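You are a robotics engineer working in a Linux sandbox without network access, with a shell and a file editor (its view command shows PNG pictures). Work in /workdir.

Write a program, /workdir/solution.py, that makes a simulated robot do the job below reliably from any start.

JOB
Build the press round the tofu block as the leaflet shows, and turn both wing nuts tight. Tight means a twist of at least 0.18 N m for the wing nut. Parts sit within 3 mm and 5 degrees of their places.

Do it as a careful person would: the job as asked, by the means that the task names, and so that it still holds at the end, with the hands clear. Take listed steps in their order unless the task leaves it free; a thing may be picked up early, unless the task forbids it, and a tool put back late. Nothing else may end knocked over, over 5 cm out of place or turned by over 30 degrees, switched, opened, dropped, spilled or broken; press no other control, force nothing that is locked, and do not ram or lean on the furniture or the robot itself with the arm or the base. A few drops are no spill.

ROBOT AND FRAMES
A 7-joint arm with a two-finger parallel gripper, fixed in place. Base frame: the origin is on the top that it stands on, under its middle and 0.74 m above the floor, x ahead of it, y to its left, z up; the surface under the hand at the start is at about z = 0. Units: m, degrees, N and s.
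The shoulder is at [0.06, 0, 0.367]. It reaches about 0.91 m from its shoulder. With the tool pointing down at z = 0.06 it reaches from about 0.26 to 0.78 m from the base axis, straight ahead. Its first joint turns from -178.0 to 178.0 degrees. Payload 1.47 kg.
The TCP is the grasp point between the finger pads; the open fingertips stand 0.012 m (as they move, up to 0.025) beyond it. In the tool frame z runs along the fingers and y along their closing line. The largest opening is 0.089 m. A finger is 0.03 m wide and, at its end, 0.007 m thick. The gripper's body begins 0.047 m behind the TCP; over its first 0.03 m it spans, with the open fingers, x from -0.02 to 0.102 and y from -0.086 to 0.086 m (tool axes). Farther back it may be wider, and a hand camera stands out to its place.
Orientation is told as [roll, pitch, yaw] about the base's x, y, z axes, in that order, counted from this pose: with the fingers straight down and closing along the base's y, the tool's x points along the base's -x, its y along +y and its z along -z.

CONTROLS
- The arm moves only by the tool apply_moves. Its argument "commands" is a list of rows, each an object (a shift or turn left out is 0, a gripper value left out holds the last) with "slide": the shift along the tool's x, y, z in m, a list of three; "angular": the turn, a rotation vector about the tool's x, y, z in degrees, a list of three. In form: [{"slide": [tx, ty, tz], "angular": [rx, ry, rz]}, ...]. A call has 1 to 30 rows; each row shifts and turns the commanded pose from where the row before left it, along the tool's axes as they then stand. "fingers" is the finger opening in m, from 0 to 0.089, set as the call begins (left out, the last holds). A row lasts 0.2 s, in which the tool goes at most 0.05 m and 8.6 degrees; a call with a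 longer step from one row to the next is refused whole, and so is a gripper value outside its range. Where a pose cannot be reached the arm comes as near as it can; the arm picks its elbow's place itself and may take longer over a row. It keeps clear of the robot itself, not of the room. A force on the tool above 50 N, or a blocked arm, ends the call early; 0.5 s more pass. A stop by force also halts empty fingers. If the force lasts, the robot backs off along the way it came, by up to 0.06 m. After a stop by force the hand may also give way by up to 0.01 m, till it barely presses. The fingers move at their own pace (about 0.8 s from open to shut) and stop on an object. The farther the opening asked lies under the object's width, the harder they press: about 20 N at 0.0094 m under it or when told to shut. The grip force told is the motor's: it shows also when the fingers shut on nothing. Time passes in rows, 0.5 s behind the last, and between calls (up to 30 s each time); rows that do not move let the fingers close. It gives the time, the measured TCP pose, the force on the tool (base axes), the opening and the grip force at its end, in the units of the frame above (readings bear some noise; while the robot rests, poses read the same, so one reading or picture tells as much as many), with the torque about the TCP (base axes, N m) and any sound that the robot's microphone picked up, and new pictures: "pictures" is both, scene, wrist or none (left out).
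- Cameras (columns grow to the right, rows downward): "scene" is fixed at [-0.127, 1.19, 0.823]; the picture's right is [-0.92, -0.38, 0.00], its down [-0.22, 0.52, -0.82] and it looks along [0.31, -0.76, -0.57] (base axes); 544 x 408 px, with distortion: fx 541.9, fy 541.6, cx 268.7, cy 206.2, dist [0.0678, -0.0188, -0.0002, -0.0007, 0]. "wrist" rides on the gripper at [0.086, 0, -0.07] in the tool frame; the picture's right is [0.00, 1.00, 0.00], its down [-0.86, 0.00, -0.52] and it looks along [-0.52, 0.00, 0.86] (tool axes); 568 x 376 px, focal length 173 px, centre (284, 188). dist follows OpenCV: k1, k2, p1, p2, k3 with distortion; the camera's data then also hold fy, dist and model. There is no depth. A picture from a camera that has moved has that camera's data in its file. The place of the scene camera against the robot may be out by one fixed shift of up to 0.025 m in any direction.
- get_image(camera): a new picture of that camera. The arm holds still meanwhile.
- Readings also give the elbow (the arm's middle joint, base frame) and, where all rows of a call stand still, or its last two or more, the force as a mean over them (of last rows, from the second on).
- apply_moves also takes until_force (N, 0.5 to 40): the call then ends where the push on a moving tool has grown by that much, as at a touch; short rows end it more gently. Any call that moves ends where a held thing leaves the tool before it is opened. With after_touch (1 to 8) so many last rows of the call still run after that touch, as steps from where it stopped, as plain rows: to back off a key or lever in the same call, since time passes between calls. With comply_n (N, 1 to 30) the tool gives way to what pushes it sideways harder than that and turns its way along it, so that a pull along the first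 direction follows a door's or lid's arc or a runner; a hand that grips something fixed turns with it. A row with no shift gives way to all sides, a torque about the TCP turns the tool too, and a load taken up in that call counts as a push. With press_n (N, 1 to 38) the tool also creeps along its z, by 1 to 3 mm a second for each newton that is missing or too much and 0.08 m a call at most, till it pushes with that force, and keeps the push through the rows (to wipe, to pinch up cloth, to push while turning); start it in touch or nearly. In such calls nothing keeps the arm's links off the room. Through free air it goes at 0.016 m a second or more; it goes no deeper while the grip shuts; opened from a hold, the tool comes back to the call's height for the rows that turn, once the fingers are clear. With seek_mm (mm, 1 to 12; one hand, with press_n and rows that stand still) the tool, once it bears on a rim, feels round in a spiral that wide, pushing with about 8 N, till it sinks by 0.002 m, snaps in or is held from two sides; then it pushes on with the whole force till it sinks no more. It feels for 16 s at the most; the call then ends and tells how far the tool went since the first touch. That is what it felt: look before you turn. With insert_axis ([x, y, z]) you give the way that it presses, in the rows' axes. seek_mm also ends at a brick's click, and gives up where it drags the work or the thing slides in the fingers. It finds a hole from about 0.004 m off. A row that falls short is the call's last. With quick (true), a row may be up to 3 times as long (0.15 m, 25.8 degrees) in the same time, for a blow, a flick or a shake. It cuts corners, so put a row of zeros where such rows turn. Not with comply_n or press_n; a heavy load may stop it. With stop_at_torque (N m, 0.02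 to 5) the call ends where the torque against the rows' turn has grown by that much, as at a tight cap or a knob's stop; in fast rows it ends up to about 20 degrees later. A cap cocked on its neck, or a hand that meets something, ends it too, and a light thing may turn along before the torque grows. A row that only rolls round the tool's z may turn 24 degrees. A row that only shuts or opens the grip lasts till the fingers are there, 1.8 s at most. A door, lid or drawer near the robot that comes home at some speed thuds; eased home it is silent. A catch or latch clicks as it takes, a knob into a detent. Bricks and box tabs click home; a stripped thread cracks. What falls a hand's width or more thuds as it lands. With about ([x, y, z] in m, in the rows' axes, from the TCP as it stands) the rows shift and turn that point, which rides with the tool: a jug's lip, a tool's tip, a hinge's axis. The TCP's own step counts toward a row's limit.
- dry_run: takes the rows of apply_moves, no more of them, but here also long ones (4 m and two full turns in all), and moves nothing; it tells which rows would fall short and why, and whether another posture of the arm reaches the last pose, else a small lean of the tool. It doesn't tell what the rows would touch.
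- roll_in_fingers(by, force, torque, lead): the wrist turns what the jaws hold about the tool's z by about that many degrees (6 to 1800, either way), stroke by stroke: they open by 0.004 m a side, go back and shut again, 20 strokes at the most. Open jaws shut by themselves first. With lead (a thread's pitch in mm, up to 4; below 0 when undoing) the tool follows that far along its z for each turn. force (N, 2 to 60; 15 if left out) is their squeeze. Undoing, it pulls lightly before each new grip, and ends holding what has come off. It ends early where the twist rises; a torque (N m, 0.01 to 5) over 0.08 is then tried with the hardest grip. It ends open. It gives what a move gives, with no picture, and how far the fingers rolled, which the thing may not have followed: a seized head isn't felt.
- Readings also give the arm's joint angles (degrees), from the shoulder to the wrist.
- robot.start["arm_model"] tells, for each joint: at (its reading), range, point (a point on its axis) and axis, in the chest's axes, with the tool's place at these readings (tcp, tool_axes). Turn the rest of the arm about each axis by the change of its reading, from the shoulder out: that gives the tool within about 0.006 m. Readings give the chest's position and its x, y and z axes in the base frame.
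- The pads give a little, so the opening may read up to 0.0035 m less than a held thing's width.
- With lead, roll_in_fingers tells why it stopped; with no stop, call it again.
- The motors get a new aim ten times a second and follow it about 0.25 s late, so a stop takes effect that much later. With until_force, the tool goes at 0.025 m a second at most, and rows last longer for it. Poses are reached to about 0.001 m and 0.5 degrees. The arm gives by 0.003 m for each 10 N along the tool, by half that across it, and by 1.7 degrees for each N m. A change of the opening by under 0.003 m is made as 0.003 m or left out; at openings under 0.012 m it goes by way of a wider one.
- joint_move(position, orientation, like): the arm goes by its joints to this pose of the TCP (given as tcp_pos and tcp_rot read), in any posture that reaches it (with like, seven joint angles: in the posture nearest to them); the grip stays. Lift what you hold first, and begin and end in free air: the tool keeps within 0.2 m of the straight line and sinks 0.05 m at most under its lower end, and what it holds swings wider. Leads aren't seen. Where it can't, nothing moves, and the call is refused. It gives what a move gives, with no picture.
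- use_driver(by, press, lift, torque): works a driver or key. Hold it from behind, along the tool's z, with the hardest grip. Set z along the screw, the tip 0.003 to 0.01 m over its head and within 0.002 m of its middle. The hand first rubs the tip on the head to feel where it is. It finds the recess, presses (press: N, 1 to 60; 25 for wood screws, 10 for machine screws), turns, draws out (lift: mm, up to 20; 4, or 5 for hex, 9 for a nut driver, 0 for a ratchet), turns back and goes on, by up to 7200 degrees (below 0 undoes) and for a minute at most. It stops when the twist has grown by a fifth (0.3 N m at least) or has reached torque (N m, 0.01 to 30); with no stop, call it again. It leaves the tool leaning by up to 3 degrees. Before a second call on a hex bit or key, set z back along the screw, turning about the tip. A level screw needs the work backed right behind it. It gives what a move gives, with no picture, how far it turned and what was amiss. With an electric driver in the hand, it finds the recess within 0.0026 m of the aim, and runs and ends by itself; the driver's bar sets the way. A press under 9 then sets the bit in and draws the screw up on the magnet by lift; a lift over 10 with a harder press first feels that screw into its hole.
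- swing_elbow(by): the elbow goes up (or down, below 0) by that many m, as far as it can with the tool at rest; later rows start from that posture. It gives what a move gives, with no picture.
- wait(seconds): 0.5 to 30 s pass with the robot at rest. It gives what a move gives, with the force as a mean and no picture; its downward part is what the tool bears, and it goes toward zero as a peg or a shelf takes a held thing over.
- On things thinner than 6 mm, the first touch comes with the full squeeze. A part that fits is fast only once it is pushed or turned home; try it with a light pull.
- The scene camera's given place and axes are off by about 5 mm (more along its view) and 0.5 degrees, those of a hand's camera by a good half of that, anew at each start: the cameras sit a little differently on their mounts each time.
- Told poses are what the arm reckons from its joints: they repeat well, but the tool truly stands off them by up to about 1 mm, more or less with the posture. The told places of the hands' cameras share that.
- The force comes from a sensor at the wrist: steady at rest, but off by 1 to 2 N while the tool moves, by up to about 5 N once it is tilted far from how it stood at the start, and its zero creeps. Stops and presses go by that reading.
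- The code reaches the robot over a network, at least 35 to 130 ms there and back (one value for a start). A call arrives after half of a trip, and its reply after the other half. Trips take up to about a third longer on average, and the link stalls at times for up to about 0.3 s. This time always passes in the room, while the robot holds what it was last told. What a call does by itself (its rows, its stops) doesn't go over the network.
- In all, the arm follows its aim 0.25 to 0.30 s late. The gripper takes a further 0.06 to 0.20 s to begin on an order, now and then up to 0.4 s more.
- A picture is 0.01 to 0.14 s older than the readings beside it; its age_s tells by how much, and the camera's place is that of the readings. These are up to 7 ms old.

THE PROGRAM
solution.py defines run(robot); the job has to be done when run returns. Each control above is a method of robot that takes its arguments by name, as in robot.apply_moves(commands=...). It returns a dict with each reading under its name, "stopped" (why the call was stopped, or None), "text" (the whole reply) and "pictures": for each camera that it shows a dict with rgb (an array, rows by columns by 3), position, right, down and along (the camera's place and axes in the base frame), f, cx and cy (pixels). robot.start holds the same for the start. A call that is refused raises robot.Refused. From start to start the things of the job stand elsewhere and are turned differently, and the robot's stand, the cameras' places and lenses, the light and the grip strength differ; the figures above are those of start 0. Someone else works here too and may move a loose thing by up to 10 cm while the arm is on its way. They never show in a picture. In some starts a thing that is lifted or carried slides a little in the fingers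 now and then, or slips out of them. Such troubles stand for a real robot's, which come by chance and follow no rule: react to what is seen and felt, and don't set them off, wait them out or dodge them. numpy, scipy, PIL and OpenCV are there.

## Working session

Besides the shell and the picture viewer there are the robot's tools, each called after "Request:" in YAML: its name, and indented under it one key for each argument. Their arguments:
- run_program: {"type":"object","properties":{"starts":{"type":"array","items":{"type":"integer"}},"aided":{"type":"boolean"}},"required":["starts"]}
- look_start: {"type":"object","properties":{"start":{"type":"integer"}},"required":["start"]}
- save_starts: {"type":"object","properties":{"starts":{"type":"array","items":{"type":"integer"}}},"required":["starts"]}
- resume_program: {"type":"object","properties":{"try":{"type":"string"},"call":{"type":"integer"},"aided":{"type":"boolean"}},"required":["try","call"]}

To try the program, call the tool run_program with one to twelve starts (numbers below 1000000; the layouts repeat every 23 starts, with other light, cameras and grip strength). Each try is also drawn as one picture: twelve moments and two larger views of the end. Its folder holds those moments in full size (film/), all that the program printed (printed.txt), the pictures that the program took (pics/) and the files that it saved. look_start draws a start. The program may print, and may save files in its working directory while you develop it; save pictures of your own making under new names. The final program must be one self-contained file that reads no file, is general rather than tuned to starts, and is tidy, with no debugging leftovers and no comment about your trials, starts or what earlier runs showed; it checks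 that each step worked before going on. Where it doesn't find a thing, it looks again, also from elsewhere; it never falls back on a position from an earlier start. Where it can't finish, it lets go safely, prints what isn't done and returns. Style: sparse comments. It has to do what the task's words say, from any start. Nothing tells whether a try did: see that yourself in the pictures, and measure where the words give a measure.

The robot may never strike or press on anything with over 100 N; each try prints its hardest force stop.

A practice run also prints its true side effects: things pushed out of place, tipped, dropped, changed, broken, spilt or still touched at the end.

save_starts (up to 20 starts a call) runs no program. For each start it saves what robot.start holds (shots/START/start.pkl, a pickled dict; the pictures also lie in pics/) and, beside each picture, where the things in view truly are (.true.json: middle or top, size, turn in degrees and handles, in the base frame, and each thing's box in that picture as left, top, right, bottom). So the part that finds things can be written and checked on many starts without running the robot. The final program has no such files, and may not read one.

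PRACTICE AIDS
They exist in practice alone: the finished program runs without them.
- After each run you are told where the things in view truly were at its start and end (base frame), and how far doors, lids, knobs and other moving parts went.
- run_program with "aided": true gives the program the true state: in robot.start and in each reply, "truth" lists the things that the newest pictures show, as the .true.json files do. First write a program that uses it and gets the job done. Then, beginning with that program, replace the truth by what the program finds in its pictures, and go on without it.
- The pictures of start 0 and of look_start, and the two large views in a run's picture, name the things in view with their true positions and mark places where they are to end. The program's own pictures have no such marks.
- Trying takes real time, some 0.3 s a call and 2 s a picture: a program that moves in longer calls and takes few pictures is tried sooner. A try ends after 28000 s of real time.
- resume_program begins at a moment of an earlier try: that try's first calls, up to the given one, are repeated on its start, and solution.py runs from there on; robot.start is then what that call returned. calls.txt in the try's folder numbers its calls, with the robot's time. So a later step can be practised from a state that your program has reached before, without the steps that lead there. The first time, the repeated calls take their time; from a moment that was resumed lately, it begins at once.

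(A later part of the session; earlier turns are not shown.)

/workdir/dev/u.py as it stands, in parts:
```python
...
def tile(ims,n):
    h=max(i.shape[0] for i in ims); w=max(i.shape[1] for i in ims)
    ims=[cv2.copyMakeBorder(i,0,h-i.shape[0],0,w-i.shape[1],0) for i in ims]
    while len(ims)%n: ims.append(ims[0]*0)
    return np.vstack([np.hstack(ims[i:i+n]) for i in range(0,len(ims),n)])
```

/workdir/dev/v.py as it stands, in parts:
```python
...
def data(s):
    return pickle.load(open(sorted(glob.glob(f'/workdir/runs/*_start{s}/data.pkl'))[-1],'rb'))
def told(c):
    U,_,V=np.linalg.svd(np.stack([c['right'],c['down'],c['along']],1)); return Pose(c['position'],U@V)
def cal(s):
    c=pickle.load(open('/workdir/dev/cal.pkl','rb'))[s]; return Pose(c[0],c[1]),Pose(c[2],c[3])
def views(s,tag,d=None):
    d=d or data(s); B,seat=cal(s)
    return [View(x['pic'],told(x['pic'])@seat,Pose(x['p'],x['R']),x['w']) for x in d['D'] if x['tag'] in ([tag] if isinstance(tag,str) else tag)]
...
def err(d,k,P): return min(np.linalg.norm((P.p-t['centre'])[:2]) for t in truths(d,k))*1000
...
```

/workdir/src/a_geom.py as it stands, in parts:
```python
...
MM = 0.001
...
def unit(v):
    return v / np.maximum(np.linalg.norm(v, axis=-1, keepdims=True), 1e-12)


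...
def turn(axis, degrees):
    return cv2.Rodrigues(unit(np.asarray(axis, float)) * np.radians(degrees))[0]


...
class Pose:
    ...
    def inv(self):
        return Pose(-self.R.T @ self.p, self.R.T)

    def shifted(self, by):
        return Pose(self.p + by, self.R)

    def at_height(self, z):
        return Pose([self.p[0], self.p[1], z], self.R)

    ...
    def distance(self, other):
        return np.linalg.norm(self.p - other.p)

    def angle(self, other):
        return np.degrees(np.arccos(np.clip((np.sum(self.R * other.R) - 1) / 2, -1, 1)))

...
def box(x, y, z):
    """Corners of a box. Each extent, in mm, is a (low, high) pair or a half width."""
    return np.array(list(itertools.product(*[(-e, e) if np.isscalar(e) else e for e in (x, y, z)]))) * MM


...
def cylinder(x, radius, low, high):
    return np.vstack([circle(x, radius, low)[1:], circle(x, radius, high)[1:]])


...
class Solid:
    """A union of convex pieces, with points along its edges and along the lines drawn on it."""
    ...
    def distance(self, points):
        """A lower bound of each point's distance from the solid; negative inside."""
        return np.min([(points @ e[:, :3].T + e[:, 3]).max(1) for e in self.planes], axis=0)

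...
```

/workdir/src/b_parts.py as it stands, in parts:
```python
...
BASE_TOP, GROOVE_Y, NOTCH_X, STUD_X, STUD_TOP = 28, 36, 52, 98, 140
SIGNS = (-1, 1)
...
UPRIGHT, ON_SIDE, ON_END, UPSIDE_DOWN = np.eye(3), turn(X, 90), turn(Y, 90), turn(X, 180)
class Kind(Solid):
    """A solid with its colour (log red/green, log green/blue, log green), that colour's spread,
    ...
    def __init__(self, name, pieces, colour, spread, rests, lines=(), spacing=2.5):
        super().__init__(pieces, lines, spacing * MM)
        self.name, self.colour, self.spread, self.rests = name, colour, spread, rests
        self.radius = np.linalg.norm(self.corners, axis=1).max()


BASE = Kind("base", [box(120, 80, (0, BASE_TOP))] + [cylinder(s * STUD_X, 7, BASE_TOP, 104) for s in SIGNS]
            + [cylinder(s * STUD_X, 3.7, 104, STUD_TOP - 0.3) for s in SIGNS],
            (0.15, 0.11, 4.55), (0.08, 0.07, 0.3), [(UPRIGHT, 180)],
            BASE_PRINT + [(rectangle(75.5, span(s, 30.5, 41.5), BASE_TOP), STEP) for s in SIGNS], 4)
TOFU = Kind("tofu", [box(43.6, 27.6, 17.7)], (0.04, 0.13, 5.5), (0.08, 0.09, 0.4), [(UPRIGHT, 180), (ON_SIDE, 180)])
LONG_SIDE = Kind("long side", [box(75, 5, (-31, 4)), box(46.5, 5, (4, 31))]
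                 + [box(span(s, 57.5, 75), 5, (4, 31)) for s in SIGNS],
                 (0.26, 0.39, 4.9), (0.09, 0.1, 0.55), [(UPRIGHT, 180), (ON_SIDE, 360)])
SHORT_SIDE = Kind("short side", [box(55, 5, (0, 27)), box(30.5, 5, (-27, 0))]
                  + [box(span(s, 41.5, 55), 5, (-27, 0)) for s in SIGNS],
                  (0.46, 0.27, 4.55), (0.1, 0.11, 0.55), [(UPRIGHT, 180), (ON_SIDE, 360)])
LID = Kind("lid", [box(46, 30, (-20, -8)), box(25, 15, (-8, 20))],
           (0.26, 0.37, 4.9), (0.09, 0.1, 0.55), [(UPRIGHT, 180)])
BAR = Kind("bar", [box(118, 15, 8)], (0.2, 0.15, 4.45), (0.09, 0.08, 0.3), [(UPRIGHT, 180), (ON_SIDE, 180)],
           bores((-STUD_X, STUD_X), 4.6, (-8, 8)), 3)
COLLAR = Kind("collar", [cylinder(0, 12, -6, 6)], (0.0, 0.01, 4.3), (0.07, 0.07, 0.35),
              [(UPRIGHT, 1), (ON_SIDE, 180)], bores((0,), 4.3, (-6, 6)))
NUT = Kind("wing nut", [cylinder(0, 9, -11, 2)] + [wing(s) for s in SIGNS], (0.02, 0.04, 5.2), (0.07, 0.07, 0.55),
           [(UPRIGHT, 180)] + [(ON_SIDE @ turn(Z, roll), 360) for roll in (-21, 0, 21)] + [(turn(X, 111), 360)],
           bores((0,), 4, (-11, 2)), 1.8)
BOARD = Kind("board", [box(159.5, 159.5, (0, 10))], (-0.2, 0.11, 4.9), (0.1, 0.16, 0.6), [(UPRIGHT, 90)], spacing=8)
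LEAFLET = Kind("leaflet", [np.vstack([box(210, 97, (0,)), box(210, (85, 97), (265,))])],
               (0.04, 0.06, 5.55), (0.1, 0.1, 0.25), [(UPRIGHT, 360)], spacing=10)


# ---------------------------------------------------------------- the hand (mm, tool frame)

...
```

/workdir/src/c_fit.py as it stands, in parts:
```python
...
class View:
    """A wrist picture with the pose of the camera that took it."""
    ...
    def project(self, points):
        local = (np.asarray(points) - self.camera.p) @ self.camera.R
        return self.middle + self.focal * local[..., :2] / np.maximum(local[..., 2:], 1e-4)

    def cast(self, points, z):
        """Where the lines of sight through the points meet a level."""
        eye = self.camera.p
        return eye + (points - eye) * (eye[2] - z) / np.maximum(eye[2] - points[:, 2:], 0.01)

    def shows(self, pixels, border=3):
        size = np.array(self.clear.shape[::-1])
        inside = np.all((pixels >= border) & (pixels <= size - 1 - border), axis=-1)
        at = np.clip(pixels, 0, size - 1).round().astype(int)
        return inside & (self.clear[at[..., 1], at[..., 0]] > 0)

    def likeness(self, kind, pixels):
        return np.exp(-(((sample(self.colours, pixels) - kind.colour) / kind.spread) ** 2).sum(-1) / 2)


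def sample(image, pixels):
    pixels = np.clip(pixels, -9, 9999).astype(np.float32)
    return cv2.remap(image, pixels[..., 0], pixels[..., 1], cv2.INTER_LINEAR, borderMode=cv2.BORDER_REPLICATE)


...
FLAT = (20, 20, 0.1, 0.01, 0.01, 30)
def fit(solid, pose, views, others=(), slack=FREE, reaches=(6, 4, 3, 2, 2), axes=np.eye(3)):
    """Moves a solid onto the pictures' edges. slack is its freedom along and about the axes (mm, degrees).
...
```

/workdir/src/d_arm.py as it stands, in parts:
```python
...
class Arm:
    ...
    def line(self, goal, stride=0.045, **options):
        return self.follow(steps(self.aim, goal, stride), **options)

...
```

```bash
cd /workdir && cat > src/c_gind.py <<'E'


# ---------------------------------------------------------------- finding things

def silhouette(shape, outlines):
    mask = np.zeros(shape, np.uint8)
    for outline in outlines:
        cv2.fillConvexPoly(mask, cv2.convexHull((np.clip(outline, -9999, 9999) * 8).astype(np.int32)), 1, shift=3)
    return mask


def level_grid(spot, z, cell, half):
    ticks = np.arange(-half, half + 1) * cell
    return np.stack(np.broadcast_arrays(spot[0] + ticks, spot[1] + ticks[:, None], z), -1)


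def views_of(spot, views, count=3, spread=0.03):
    """The views that show a spot best."""
    around = spot + spread * np.array([0 * X, X, -X, Y, -Y])
    worth = [view.shows(view.project(around)).mean() ** 2 / np.linalg.norm(view.camera.p - spot) for view in views]
    return [views[i] for i in np.argsort(worth)[::-1][:count] if worth[i] > 0.4]


def apart(found, distance, angle=360):
    """The scored poses that aren't like a better one, best first."""
    kept = []
    for score, pose in sorted(found, key=lambda item: -item[0]):
        if all(pose.distance(other) > distance or pose.angle(other) > angle for other in kept):
            kept.append(pose)
            yield score, pose


def base_sightings(view, cell=2.5 * MM):
    """Where a view shows the base's white outline between its two dark grooves."""
    pattern = np.zeros((281, 281), np.float32)
    for tone, x, y in (0.8, 45, 29), (0, 43, 27), (-1, 75, (31, 41)), (-1, 75, (-41, -31)):
        pattern[silhouette(pattern.shape, [box(x, y, (0,))[:, :2] * 4 / cell + 140]) > 0] = tone
    grid = level_grid(view.tool.p, BASE_TOP * MM, cell, 150)
    tone = sample(view.colours[..., 2], view.project(grid))
    detail = (tone - cv2.GaussianBlur(tone, (0, 0), 3)) * view.shows(view.project(grid))
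    for yaw in range(0, 180, 3):
        turned = cv2.warpAffine(pattern, cv2.getRotationMatrix2D((140, 140), -yaw, 1), pattern.shape)
        turned = cv2.GaussianBlur(turned, (0, 0), 3)[::4, ::4]
        match = cv2.matchTemplate(detail, turned - cv2.GaussianBlur(turned, (0, 0), 3), cv2.TM_CCORR)
        _, best, _, at = cv2.minMaxLoc(match / np.sqrt(cv2.blur(detail ** 2, (61, 61)) + 1e-3)[35:-35, 35:-35])
        yield best, Pose(grid[at[1] + 35, at[0] + 35], turn(Z, yaw)).at_height(0)


def sightings(kind, rests, views, spot, radius):
    """For each way a thing could rest near a spot, the place where its outline best encloses its colour."""
    sizes = np.sort(kind.high - kind.low)
    cell = np.clip(np.sqrt(sizes[1] * sizes[2]) / 20, 1.8 * MM, 8 * MM)
    half, play = int(1.25 * kind.radius / cell) + 4, int(radius / cell) + 1
    level = spot[2] + 0.01
    grid = level_grid(spot, level, cell, half + play)
    pixels = [view.project(grid) for view in views]
    seen = np.float32([view.shows(at, 0) for view, at in zip(views, pixels)])
    maps = np.float32([view.likeness(kind, at) for view, at in zip(views, pixels)]) * seen / np.maximum(seen.sum(0), 1)
    if not views or cv2.blur(maps.sum(0), (5, 5))[half:-half, half:-half].max() < 0.15:
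        return
    for rest, period in rests:
        height = spot[2] - (kind.corners @ rest[2]).min()
        for yaw in np.arange(0, period, 15 if kind.radius < 0.06 else 7.5):
            pose, contrast = Pose([*spot[:2], height], turn(Z, yaw) @ rest), 0
            for view, alike in zip(views, maps):
                shadows = [view.cast(pose(piece), level) for piece in kind.pieces]
                inside = silhouette((2 * half + 1,) * 2, [(s - spot)[:, :2] / cell + half for s in shadows])
                rim = inside - cv2.erode(inside, np.ones((9, 9)))
                ring = cv2.dilate(inside, np.ones((7, 7))) - inside
                kernel = np.float32(rim / max(rim.sum(), 1) - ring / max(ring.sum(), 1))
                contrast = contrast + cv2.matchTemplate(alike, kernel, cv2.TM_CCORR)
            _, best, _, at = cv2.minMaxLoc(contrast)
            yield best, pose.shifted(np.array([at[0] - play, at[1] - play, 0]) * cell)


def colour_match(kind, pose, views):
    """How much a posed thing has its colour, and how much its surroundings do."""
    within, around = [], []
    for view in views:
        inside = silhouette(view.clear.shape, [view.project(pose(piece)) for piece in kind.pieces])
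        ring = cv2.dilate(inside, np.ones((7, 7))) - inside
        for mask, pile in (inside, within), (ring, around):
            colours = view.colours[mask & view.clear > 0]
            pile += list(np.exp(-(((colours - kind.colour) / kind.spread) ** 2).sum(-1) / 2))
    return (np.mean(within), np.mean(around)) if within and around else (0.0, 0.0)
E
cd dev; cat > t9.py <<'E'
from v import *
import time
for s in range(23):
    d=data(s); V=[View(x['pic'],told(x['pic']),Pose(x['p'],x['R']),x['w']) for x in d['D'] if x['tag']=='survey']
    t=time.time(); F=[f for v in V for f in base_sightings(v)]; B=cal(s)[0]
    o=f'{s} base {time.time()-t:.1f} '+'|'.join(f'{c:.0f} {err(d,BASE,P):.0f}' for c,P in itertools.islice(apart(F,0.03),3))
    V=views(s,'survey',d)
    for k,rad in (BOARD,0.45),(LEAFLET,0.08):
        t=time.time()
        if k is BOARD: F=list(sightings(k,k.rests,V,B.p,rad))
        else:
            F=[]
            for y in np.arange(0,360,10):
                p=B.p+turn(Z,y)@[0,0.3,0]; F+=sightings(k,[(turn(Z,y),1)],views_of(p,V,4,0.15),p,rad)
        o+=f'  {k.name} {time.time()-t:.1f} '
        for c,P in itertools.islice(apart(F,0.2),3):
            Q,sc=fit(k,P,views_of(P.p,V,4,0.15),slack=FLAT,reaches=(10,8,6,4,3,2)); o+=f'c{c:.2f} e{sc:.2f} {err(d,k,P):.0f}>{err(d,k,Q):.0f}|'
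    print(o)
E
python3 t9.py
```

```text
0 base 0.8 646 0|396 226|379 678  board 0.1 c0.55 e0.67 4>1|  leaflet 0.4 c0.37 e0.55 6>4|c0.26 e0.12 519>522|c0.25 e0.15 709>709|
1 base 0.8 587 4|404 193|390 677  board 0.1 c0.53 e0.74 6>1|c0.45 e0.69 10>3|  leaflet 0.3 c0.34 e0.68 7>5|c0.17 e0.09 652>650|c0.15 e0.09 500>499|
2 base 0.8 610 3|377 527|376 267  board 0.1 c0.61 e0.61 8>3|  leaflet 0.3 c0.33 e0.55 8>5|c0.26 e0.23 275>267|c0.11 e0.12 251>252|
3 base 0.9 621 4|369 205|364 869  board 0.1 c0.56 e0.78 3>1|c0.25 e0.16 37>35|  leaflet 0.4 c0.44 e0.59 2>6|c0.24 e0.12 521>523|c0.20 e0.12 560>562|
4 base 0.8 596 1|377 709|327 633  board 0.1 c0.53 e0.69 6>5|c0.43 e0.51 9>2|  leaflet 0.3 c0.25 e0.14 602>600|c0.25 e0.64 13>7|c0.13 e0.10 653>652|
5 base 0.8 657 1|387 550|382 315  board 0.1 c0.55 e0.69 6>2|  leaflet 0.4 c0.41 e0.57 9>8|c0.19 e0.08 637>635|c0.13 e0.09 470>464|
6 base 0.9 679 3|385 688|381 439  board 0.1 c0.57 e0.76 8>1|  leaflet 0.4 c0.44 e0.68 5>7|c0.23 e0.09 587>589|c0.18 e0.18 211>206|
7 base 0.8 620 4|409 250|396 53  board 0.1 c0.47 e0.68 6>1|c0.35 e0.67 5>0|  leaflet 0.4 c0.28 e0.14 144>144|c0.24 e0.39 77>83|c0.24 e0.12 514>516|
8 base 0.9 619 10|384 725|333 616  board 0.1 c0.46 e0.70 8>0|  leaflet 0.3 c0.21 e0.65 14>8|c0.16 e0.10 645>635|c0.14 e0.09 468>465|
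9 base 0.9 656 2|400 683|361 491  board 0.1 c0.49 e0.63 1>2|c0.43 e0.67 5>2|  leaflet 0.4 c0.39 e0.65 4>5|c0.38 e0.12 527>525|c0.21 e0.08 707>700|
10 base 1.1 651 2|427 251|386 636  board 0.1 c0.50 e0.61 3>1|c0.40 e0.79 2>2|  leaflet 0.4 c0.35 e0.45 6>6|c0.20 e0.08 662>663|c0.18 e0.19 221>220|
11 base 0.9 623 1|359 442|353 704  board 0.1 c0.57 e0.69 4>2|  leaflet 0.3 c0.22 e0.55 13>6|c0.08 e0.11 395>391|c0.07 e0.11 474>476|
12 base 1.0 623 1|374 898|360 710  board 0.1 c0.50 e0.74 5>1|c0.20 e0.12 70>71|  leaflet 0.3 c0.32 e0.74 21>3|c0.12 e0.16 471>473|c0.08 e0.10 511>511|
13 base 0.9 625 2|419 729|359 699  board 0.1 c0.41 e0.63 8>1|  leaflet 0.4 c0.32 e0.48 15>7|c0.26 e0.13 517>514|c0.18 e0.15 606>611|
14 base 0.8 608 3|445 208|394 211  board 0.1 c0.51 e0.78 2>4|c0.41 e0.66 1>1|  leaflet 0.3 c0.30 e0.60 14>8|c0.12 e0.10 657>658|c0.09 e0.21 329>333|
15 base 0.8 605 4|406 234|393 662  board 0.1 c0.49 e0.49 7>1|  leaflet 0.3 c0.26 e0.31 7>5|c0.11 e0.10 539>536|c0.10 e0.12 277>279|
16 base 0.8 624 3|435 271|390 652  board 0.1 c0.59 e0.72 7>2|  leaflet 0.3 c0.26 e0.67 1>5|c0.19 e0.08 536>535|c0.16 e0.11 423>425|
17 base 0.8 603 2|369 674|353 463  board 0.1 c0.55 e0.65 5>1|  leaflet 0.3 c0.28 e0.66 5>1|c0.12 e0.17 243>248|c0.07 e0.11 421>422|
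18 base 0.8 611 2|365 680|360 684  board 0.1 c0.49 e0.72 4>1|c0.29 e0.30 47>46|  leaflet 0.3 c0.37 e0.31 11>7|c0.23 e0.10 541>540|c0.18 e0.21 217>223|
19 base 0.9 627 2|380 564|371 241  board 0.1 c0.58 e0.77 2>1|c0.23 e0.15 57>53|  leaflet 0.4 c0.41 e0.72 8>5|c0.26 e0.08 640>637|c0.16 e0.20 286>282|
20 base 0.9 619 6|404 738|343 647  board 0.1 c0.48 e0.69 5>1|  leaflet 0.4 c0.30 e0.66 4>6|c0.16 e0.16 230>235|c0.15 e0.08 468>468|
21 base 0.8 602 3|404 168|377 670  board 0.1 c0.52 e0.65 9>1|  leaflet 0.4 c0.22 e0.14 674>670|c0.17 e0.23 31>25|c0.12 e0.14 600>605|
22 base 0.8 604 2|369 531|368 44  board 0.1 c0.49 e0.60 2>1|  leaflet 0.3 c0.33 e0.49 9>5|c0.25 e0.09 669>669|c0.15 e0.13 280>288|
```

```bash
cd /workdir && python3 - <<'E'
s=open('src/b_parts.py').read()
a=s.index('BOARD = Kind'); b=s.index('LEAFLET = Kind')
s=s[:a]+'''BOARDS = [Kind("board", [box(159.5, 159.5, (0, 10))], colour, (0.08, 0.08, 0.6), [(UPRIGHT, 90)], spacing=8)
          for colour in [(-0.16, 0.2, 4.95), (-0.22, 0.03, 4.85)]]
'''+s[b:]
s=s.replace('''[(UPRIGHT, 360)], spacing=10)
''','''[(UPRIGHT, 360)], spacing=10)
ROBOT_STAND = Solid([box(138, 190, (75, 100)), cylinder(0, 150, 0, 20), box(75, 75, (100, 600)),
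                     box((-145, -55), (105, 195), (100, 900))], spacing=0.1)
''')
s=s.replace("(turn(X, 111), 360)","(turn(X, 127), 360)")
open('src/b_parts.py','w').write(s)
s=open('src/c_gind.py').read()
a=s.index('def colour_match')
s=s[:a]+'''def colour_contrast(kind, pose, views):
    """How much more a posed thing has its colour than its surroundings do."""
    within, around = [], []
    for view in views:
        inside = silhouette(view.clear.shape, [view.project(pose(piece)) for piece in kind.pieces])
        ring = cv2.dilate(inside, np.ones((7, 7))) - inside
        within += list(kind.likeness(view.colours[inside & view.clear > 0]))
        around += list(kind.likeness(view.colours[ring & view.clear > 0]))
    return np.mean(within) - np.mean(around) if within and around else 0.0
'''
s=s.replace("np.float32([view.likeness(kind, at) for view, at in zip(views, pixels)]) * seen / np.maximum(seen.sum(0), 1)","np.float32([kind.likeness(sample(view.colours, at)) for view, at in zip(views, pixels)])\n    maps *= seen / np.maximum(seen.sum(0), 1)")
open('src/c_gind.py','w').write(s)
s=open('src/c_fit.py').read()
a=s.index("    def likeness("); b=s.index("\ndef sample(")
s=s[:a].rstrip()+'\n\n'+s[b:]
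open('src/c_fit.py','w').write(s)
s=open('src/b_parts.py').read()
s=s.replace('''axis=1).max()

''','''axis=1).max()

    def likeness(self, colours):
        return np.exp(-(((colours - self.colour) / self.spread) ** 2).sum(-1) / 2)

    def resting(self, pose, level):
        return pose.shifted(Z * (level - pose(self.corners)[:, 2].min()))

''',1)
open('src/b_parts.py','w').write(s)
E
cat > src/e_bench.py <<'E'


# ---------------------------------------------------------------- what lies where

KIT = {TOFU: 1, LONG_SIDE: 2, SHORT_SIDE: 2, LID: 1, BAR: 1, COLLAR: 2, NUT: 2}
SURE = 0.3


class Thing:
    def __init__(self, kind, pose):
        self.kind, self.pose = kind, pose

    def __iter__(self):
        return iter((self.kind, self.pose))

    top = property(lambda self: self.pose(self.kind.corners)[:, 2].max())


class Bench:
    def __init__(self, base):
        self.base = Thing(BASE, base)
        self.boards, self.fixtures, self.loose, self.seated = [], [Thing(ROBOT_STAND, Pose())], [], []

    def things(self, but=None):
        return [t for t in [self.base] + self.fixtures + self.loose + self.seated if t is not but]

    def floor(self, points):
        """The height of the table, board or base plate under the points."""
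        level = np.zeros(np.shape(points)[:-1])
        for kind, pose in self.boards + [self.base]:
            size = kind.pieces[0].max(0)
            level = np.where(np.all(np.abs(pose.inv()(points))[..., :2] < size[:2], axis=-1), size[2], level)
        return level

    def find_surroundings(self, views):
        def best(kind, found):
            return max((fit(kind, pose, views_of(pose.p, views, 4, 0.15), slack=FLAT, reaches=(12, 9, 6, 4, 3, 2))
                        for _, pose in itertools.islice(apart(found, 0.03, 5), 25)),
                       key=lambda result: result[1], default=(None, 0))

        middle = self.base.pose.p
        for kind in BOARDS:
            pose, score = best(kind, sightings(kind, kind.rests, views, middle, 0.5))
            self.boards += [Thing(kind, pose)] * int(score > SURE)
        facing = [(middle + turn(Z, yaw) @ (0.3 * Y), [(turn(Z, yaw), 1)]) for yaw in range(0, 360, 6)]
        pose, score = best(LEAFLET, [s for spot, rests in facing
                                     for s in sightings(LEAFLET, rests, views_of(spot, views, 4, 0.15), spot, 0.1)])
        self.fixtures += [Thing(LEAFLET, pose)] * int(score > SURE)

    def settle(self, kind, pose, views, others):
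        """Fits a loose thing to the pictures, lying flat or across an edge. Returns how sure that is, and the pose."""
        level = self.floor(pose.p)
        levels = np.unique(self.floor(pose(kind.corners * 1.15)))
        slack = (20, 20, 1, 8, 8, 30) if kind is NUT and pose.tilt > 45 else FLAT
        shifts = [0 * X] + [sign * 7 * MM * unit(np.cross(Z, pose.x)) for sign in SIGNS if kind.radius > 0.05]
        fits = [fit(kind, kind.resting(pose, level).shifted(shift), views, others, slack) for shift in shifts]
        fits += [fit(kind, kind.resting(pose, other), views, others, slack) for other in levels if other != level]
        pose, score = max(fits, key=lambda result: result[1])
        if len(levels) > 1:
            leaning, better = fit(kind, pose, views, others, (20, 20, 4, 8, 8, 30), (6, 6, 4, 3, 2, 2))
            if better > score + 0.05:
                pose, score = leaning, better
        return score * np.sqrt(np.clip(colour_contrast(kind, pose, views) / 0.45, 0, 1)), pose

    def candidates(self, kind, views, spots, radius, but=None, tries=8):
        """Scored poses for things of a kind near the spots, best first."""
        others = self.things(but)

        def vacant(pose):
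            return all(other.distance(place.inv()(pose.p[None]))[0] > 2 * MM for other, place in others)

        found = [(score, pose) for spot in spots for score, pose in
                 sightings(kind, kind.rests, views_of(spot, views), [*spot[:2], self.floor(spot)], radius)]
        likely = itertools.islice((pose for _, pose in apart(found, kind.radius / 2, 25) if vacant(pose)), tries)
        fitted = [self.settle(kind, pose, views_of(pose.p, views), others) for pose in likely]
        return list(apart([item for item in fitted if item[0] > SURE and vacant(item[1])], 0.8 * kind.radius))

    def spots(self, step):
        """A grid over the part of the table that the work lies on."""
        grid = level_grid(self.base.pose.p, 0, step, int(0.8 / step)).reshape(-1, 3)
        near = np.min([np.linalg.norm(grid - pose.p, axis=1) for _, pose in self.boards + [self.base]], axis=0)
        return grid[(near < (0.38 if len(self.boards) == 2 else 0.8)) & (np.linalg.norm(grid, axis=1) < 0.9)]

    def take_stock(self, views):
        """Looks for all the parts that aren't accounted for."""
        for kind, count in KIT.items():
            missing = count - sum(thing.kind is kind for thing in self.loose + self.seated)
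            if missing:
                found = self.candidates(kind, views, self.spots(0.12), 0.06, tries=12 * missing)
                self.loose += [Thing(kind, pose) for _, pose in found[:missing]]
E
cd dev; cat > t10.py <<'E'
from v import *
import time
for s in map(int,sys.argv[1:]):
    d=data(s); V=views(s,'survey',d); b=Bench(cal(s)[0]); t=time.time()
    b.find_surroundings(V); o=f'{s} {time.time()-t:.1f} '+' '.join(f'{err(d,k,p):.0f}' for k,p in b.boards+b.fixtures[1:])
    for k,n in KIT.items():
        F=b.candidates(k,V,b.spots(0.12),0.06,tries=12*n); b.loose+=[Thing(k,p) for _,p in F[:n]]
        o+=f' |{k.name[:5]} '+' '.join(f"{c*100:.0f}:{err(d,k,p):.0f}{'!!' if err(d,k,p)>6 else ''}" for c,p in F[:n])+(' MISS' if len(F)<n else '')+''.join(f' ({c*100:.0f})' for c,p in F[n:n+1])
    print(o,f'{time.time()-t:.0f}s',flush=True)
E
(python3 t10.py $(seq 0 11) > ../tmp/o1 & python3 t10.py $(seq 12 22) > ../tmp/o2; wait); cat ../tmp/o1 ../tmp/o2
```

```text
Traceback (most recent call last):
  File "/workdir/dev/t10.py", line 1, in <module>
    from v import *
  File "/workdir/dev/v.py", line 28, in <module>
    KINDS={BASE:['tofu press base'],BOARD:['green board','teal board'],LEAFLET:['tofu press leaflet'],TOFU:['tofu block'],LONG_SIDE:['long mould side'],SHORT_SIDE:['short mould side'],LID:['press lid'],BAR:['press bar'],COLLAR:['black collar'],NUT:['wing nut']}
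                                    ^^^^^
NameError: name 'BOARD' is not defined. Did you mean: 'BOARDS'?
Traceback (most recent call last):
  File "/workdir/dev/t10.py", line 1, in <module>
    from v import *
  File "/workdir/dev/v.py", line 28, in <module>
    KINDS={BASE:['tofu press base'],BOARD:['green board','teal board'],LEAFLET:['tofu press leaflet'],TOFU:['tofu block'],LONG_SIDE:['long mould side'],SHORT_SIDE:['short mould side'],LID:['press lid'],BAR:['press bar'],COLLAR:['black collar'],NUT:['wing nut']}
                                    ^^^^^
NameError: name 'BOARD' is not defined. Did you mean: 'BOARDS'?
```

```bash
cd /workdir/dev; sed -i "s/BOARD:\['green board','teal board'\]/BOARDS[0]:['green board'],BOARDS[1]:['teal board']/" v.py; export OMP_NUM_THREADS=1 OPENBLAS_NUM_THREADS=1; (python3 t10.py $(seq 0 11) > ../tmp/o1 & python3 t10.py $(seq 12 22) > ../tmp/o2; wait); cat ../tmp/o1 ../tmp/o2
```

```text
0 1.7 2 1 4 |tofu 84:0 |long  86:3 75:3 (37) |short 79:3 32:8!! |lid 72:1 |bar 71:2 (36) |colla 85:2 80:1 |wing  76:2 72:1 30s
1 1.7 1 3 5 |tofu 74:4 |long  76:2 MISS |short 75:2 73:2 |lid 58:3 |bar 77:2 (43) |colla 74:2 68:2 |wing  76:2 73:2 (35) 21s
2 1.4 2 2 5 |tofu 63:2 |long  69:2 67:3 (32) |short 82:4 73:4 |lid 72:2 |bar 76:1 |colla 61:2 51:2 |wing  78:2 71:2 25s
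3 1.5 1 1 7 |tofu 84:1 |long  51:5 46:5 |short 74:1 58:1 |lid 60:679!! (58) |bar 58:0 (34) |colla 84:1 75:1 |wing  73:2 73:1 (51) 25s
4 1.7 5 2 6 |tofu 55:4 (36) |long  77:4 53:24!! |short 66:3 48:8!! |lid 49:5 |bar 75:1 (34) |colla 53:3 52:4 |wing  61:3 58:1 26s
5 1.7 2 0 7 |tofu 80:0 |long  67:2 59:2 (36) |short 61:2 56:2 |lid 65:1 (35) |bar 80:2 (38) |colla 74:0 45:4 |wing  74:1 34:479!! 32s
6 1.8 2 1 7 |tofu 85:1 (36) |long  65:1 54:2 |short 58:1 38:16!! |lid 62:0 |bar 81:0 (41) |colla 73:1 72:0 |wing  73:1 68:0 29s
7 2.1 0 1 2 |tofu 79:1 |long  67:1 48:10!! (30) |short 63:1 48:15!! |lid 61:0 |bar 86:1 (32) |colla 86:1 83:1 (31) |wing  70:1 53:13!! 34s
8 1.7 2 0 8 |tofu 82:1 |long  72:1 MISS |short 63:0 33:7!! |lid 63:1 |bar 81:0 (40) |colla 60:1 55:1 |wing  64:0 MISS 30s
9 1.8 1 2 5 |tofu 83:2 |long  70:1 56:1 |short 60:1 MISS |lid 62:1 |bar 68:2 |colla 71:2 66:2 |wing  70:2 62:2 28s
10 1.6 2 1 4 |tofu 74:2 (32) |long  75:1 MISS |short 68:1 44:4 |lid 61:0 |bar 82:2 (32) |colla 71:1 57:2 |wing  65:2 63:1 25s
11 1.2 2 0 5 |tofu 87:0 |long  50:1 MISS |short 57:0 MISS |lid 38:0 |bar 81:0 (41) |colla 66:1 61:0 |wing  64:1 63:0 (31) 17s
12 1.6 1 1 8 |tofu 89:0 |long  71:1 54:4 |short 73:0 39:5 |lid 58:1 (35) |bar 83:0 (36) |colla 78:1 73:0 (33) |wing  76:1 75:1 (48) 25s
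13 1.7 0 1 7 |tofu 76:1 |long  74:1 35:718!! |short 70:2 47:11!! |lid 58:0 |bar 74:2 (34) |colla 79:1 40:6!! |wing  79:1 77:2 28s
14 1.7 4 1 1 |tofu 73:2 |long  78:2 49:27!! |short 71:2 45:9!! |lid 65:1 |bar 60:1 (37) |colla 74:1 69:2 (36) |wing  70:1 70:2 27s
15 1.5 1 1 7 |tofu 78:2 |long  64:1 58:1 (35) |short 59:1 46:12!! |lid 66:1 (31) |bar 35:1 (34) |colla 72:1 63:0 |wing  64:100!! 63:1 27s
16 1.8 2 2 5 |tofu 79:2 (42) |long  73:1 55:1 (33) |short 63:1 34:6 |lid 61:1 |bar 82:1 |colla 78:1 73:1 |wing  68:2 62:2 29s
17 1.7 1 0 2 |tofu 76:1 |long  58:10!! MISS |short 71:2 40:11!! |lid 54:1 |bar 64:0 (35) |colla 77:1 68:1 (35) |wing  71:0 68:660!! (68) 25s
18 1.7 0 0 7 |tofu 90:1 (38) |long  82:1 39:698!! |short 82:0 73:1 |lid 68:1 |bar 70:24!! (42) |colla 77:1 71:0 |wing  79:1 76:0 27s
19 1.7 1 1 4 |tofu 91:1 (33) |long  72:1 68:0 |short 50:21!! 45:8!! |lid 66:0 (33) |bar 90:0 (35) |colla 81:1 81:0 (42) |wing  79:1 74:1 28s
20 1.7 3 1 6 |tofu 82:2 |long  72:1 31:718!! |short 50:13!! MISS |lid 65:1 |bar 70:1 (34) |colla 78:1 73:1 |wing  72:1 70:1 29s
21 1.8 0 1 3 |tofu 70:1 |long  77:1 70:1 |short 72:1 50:3 (37) |lid 63:2 (33) |bar 74:1 (41) |colla 77:2 58:1 |wing  71:0 68:1 28s
22 1.4 2 1 5 |tofu 84:1 (41) |long  60:1 48:11!! (40) |short 72:1 61:2 |lid 66:1 |bar 72:1 |colla 57:1 52:0 |wing  66:2 58:2 24s
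```

```bash
cd /workdir/dev; cat > t11.py <<'E'
from v import *
ims=[]
for s,idx in (2,(1,3,5)),(19,(2,4,6)):
    V=views(s,'survey')
    for i in idx:
        v=V[i]; g=level_grid([0.05,0],0.1,0.0013,220); im=sample(v.rgb,v.project(g))[:,:,::-1]; im=(255*(im/255.)**.6).astype(np.uint8)
        ov=im.copy()
        for t in np.arange(-.2,.31,.05):
            c=(0,0,255) if abs(t)<1e-6 else (0,255,255)
            x=int(round((t-.05)/.0013+220)); y=int(round(t/.0013+220)); cv2.line(ov,(x,0),(x,999),c); cv2.line(ov,(0,y),(999,y),c)
        ims.append(cv2.addWeighted(im,.75,ov,.25,0)[::-1])
cv2.imwrite('../tmp/a.png',tile(ims,3))
E
python3 t11.py
```

```text
(no output)
```

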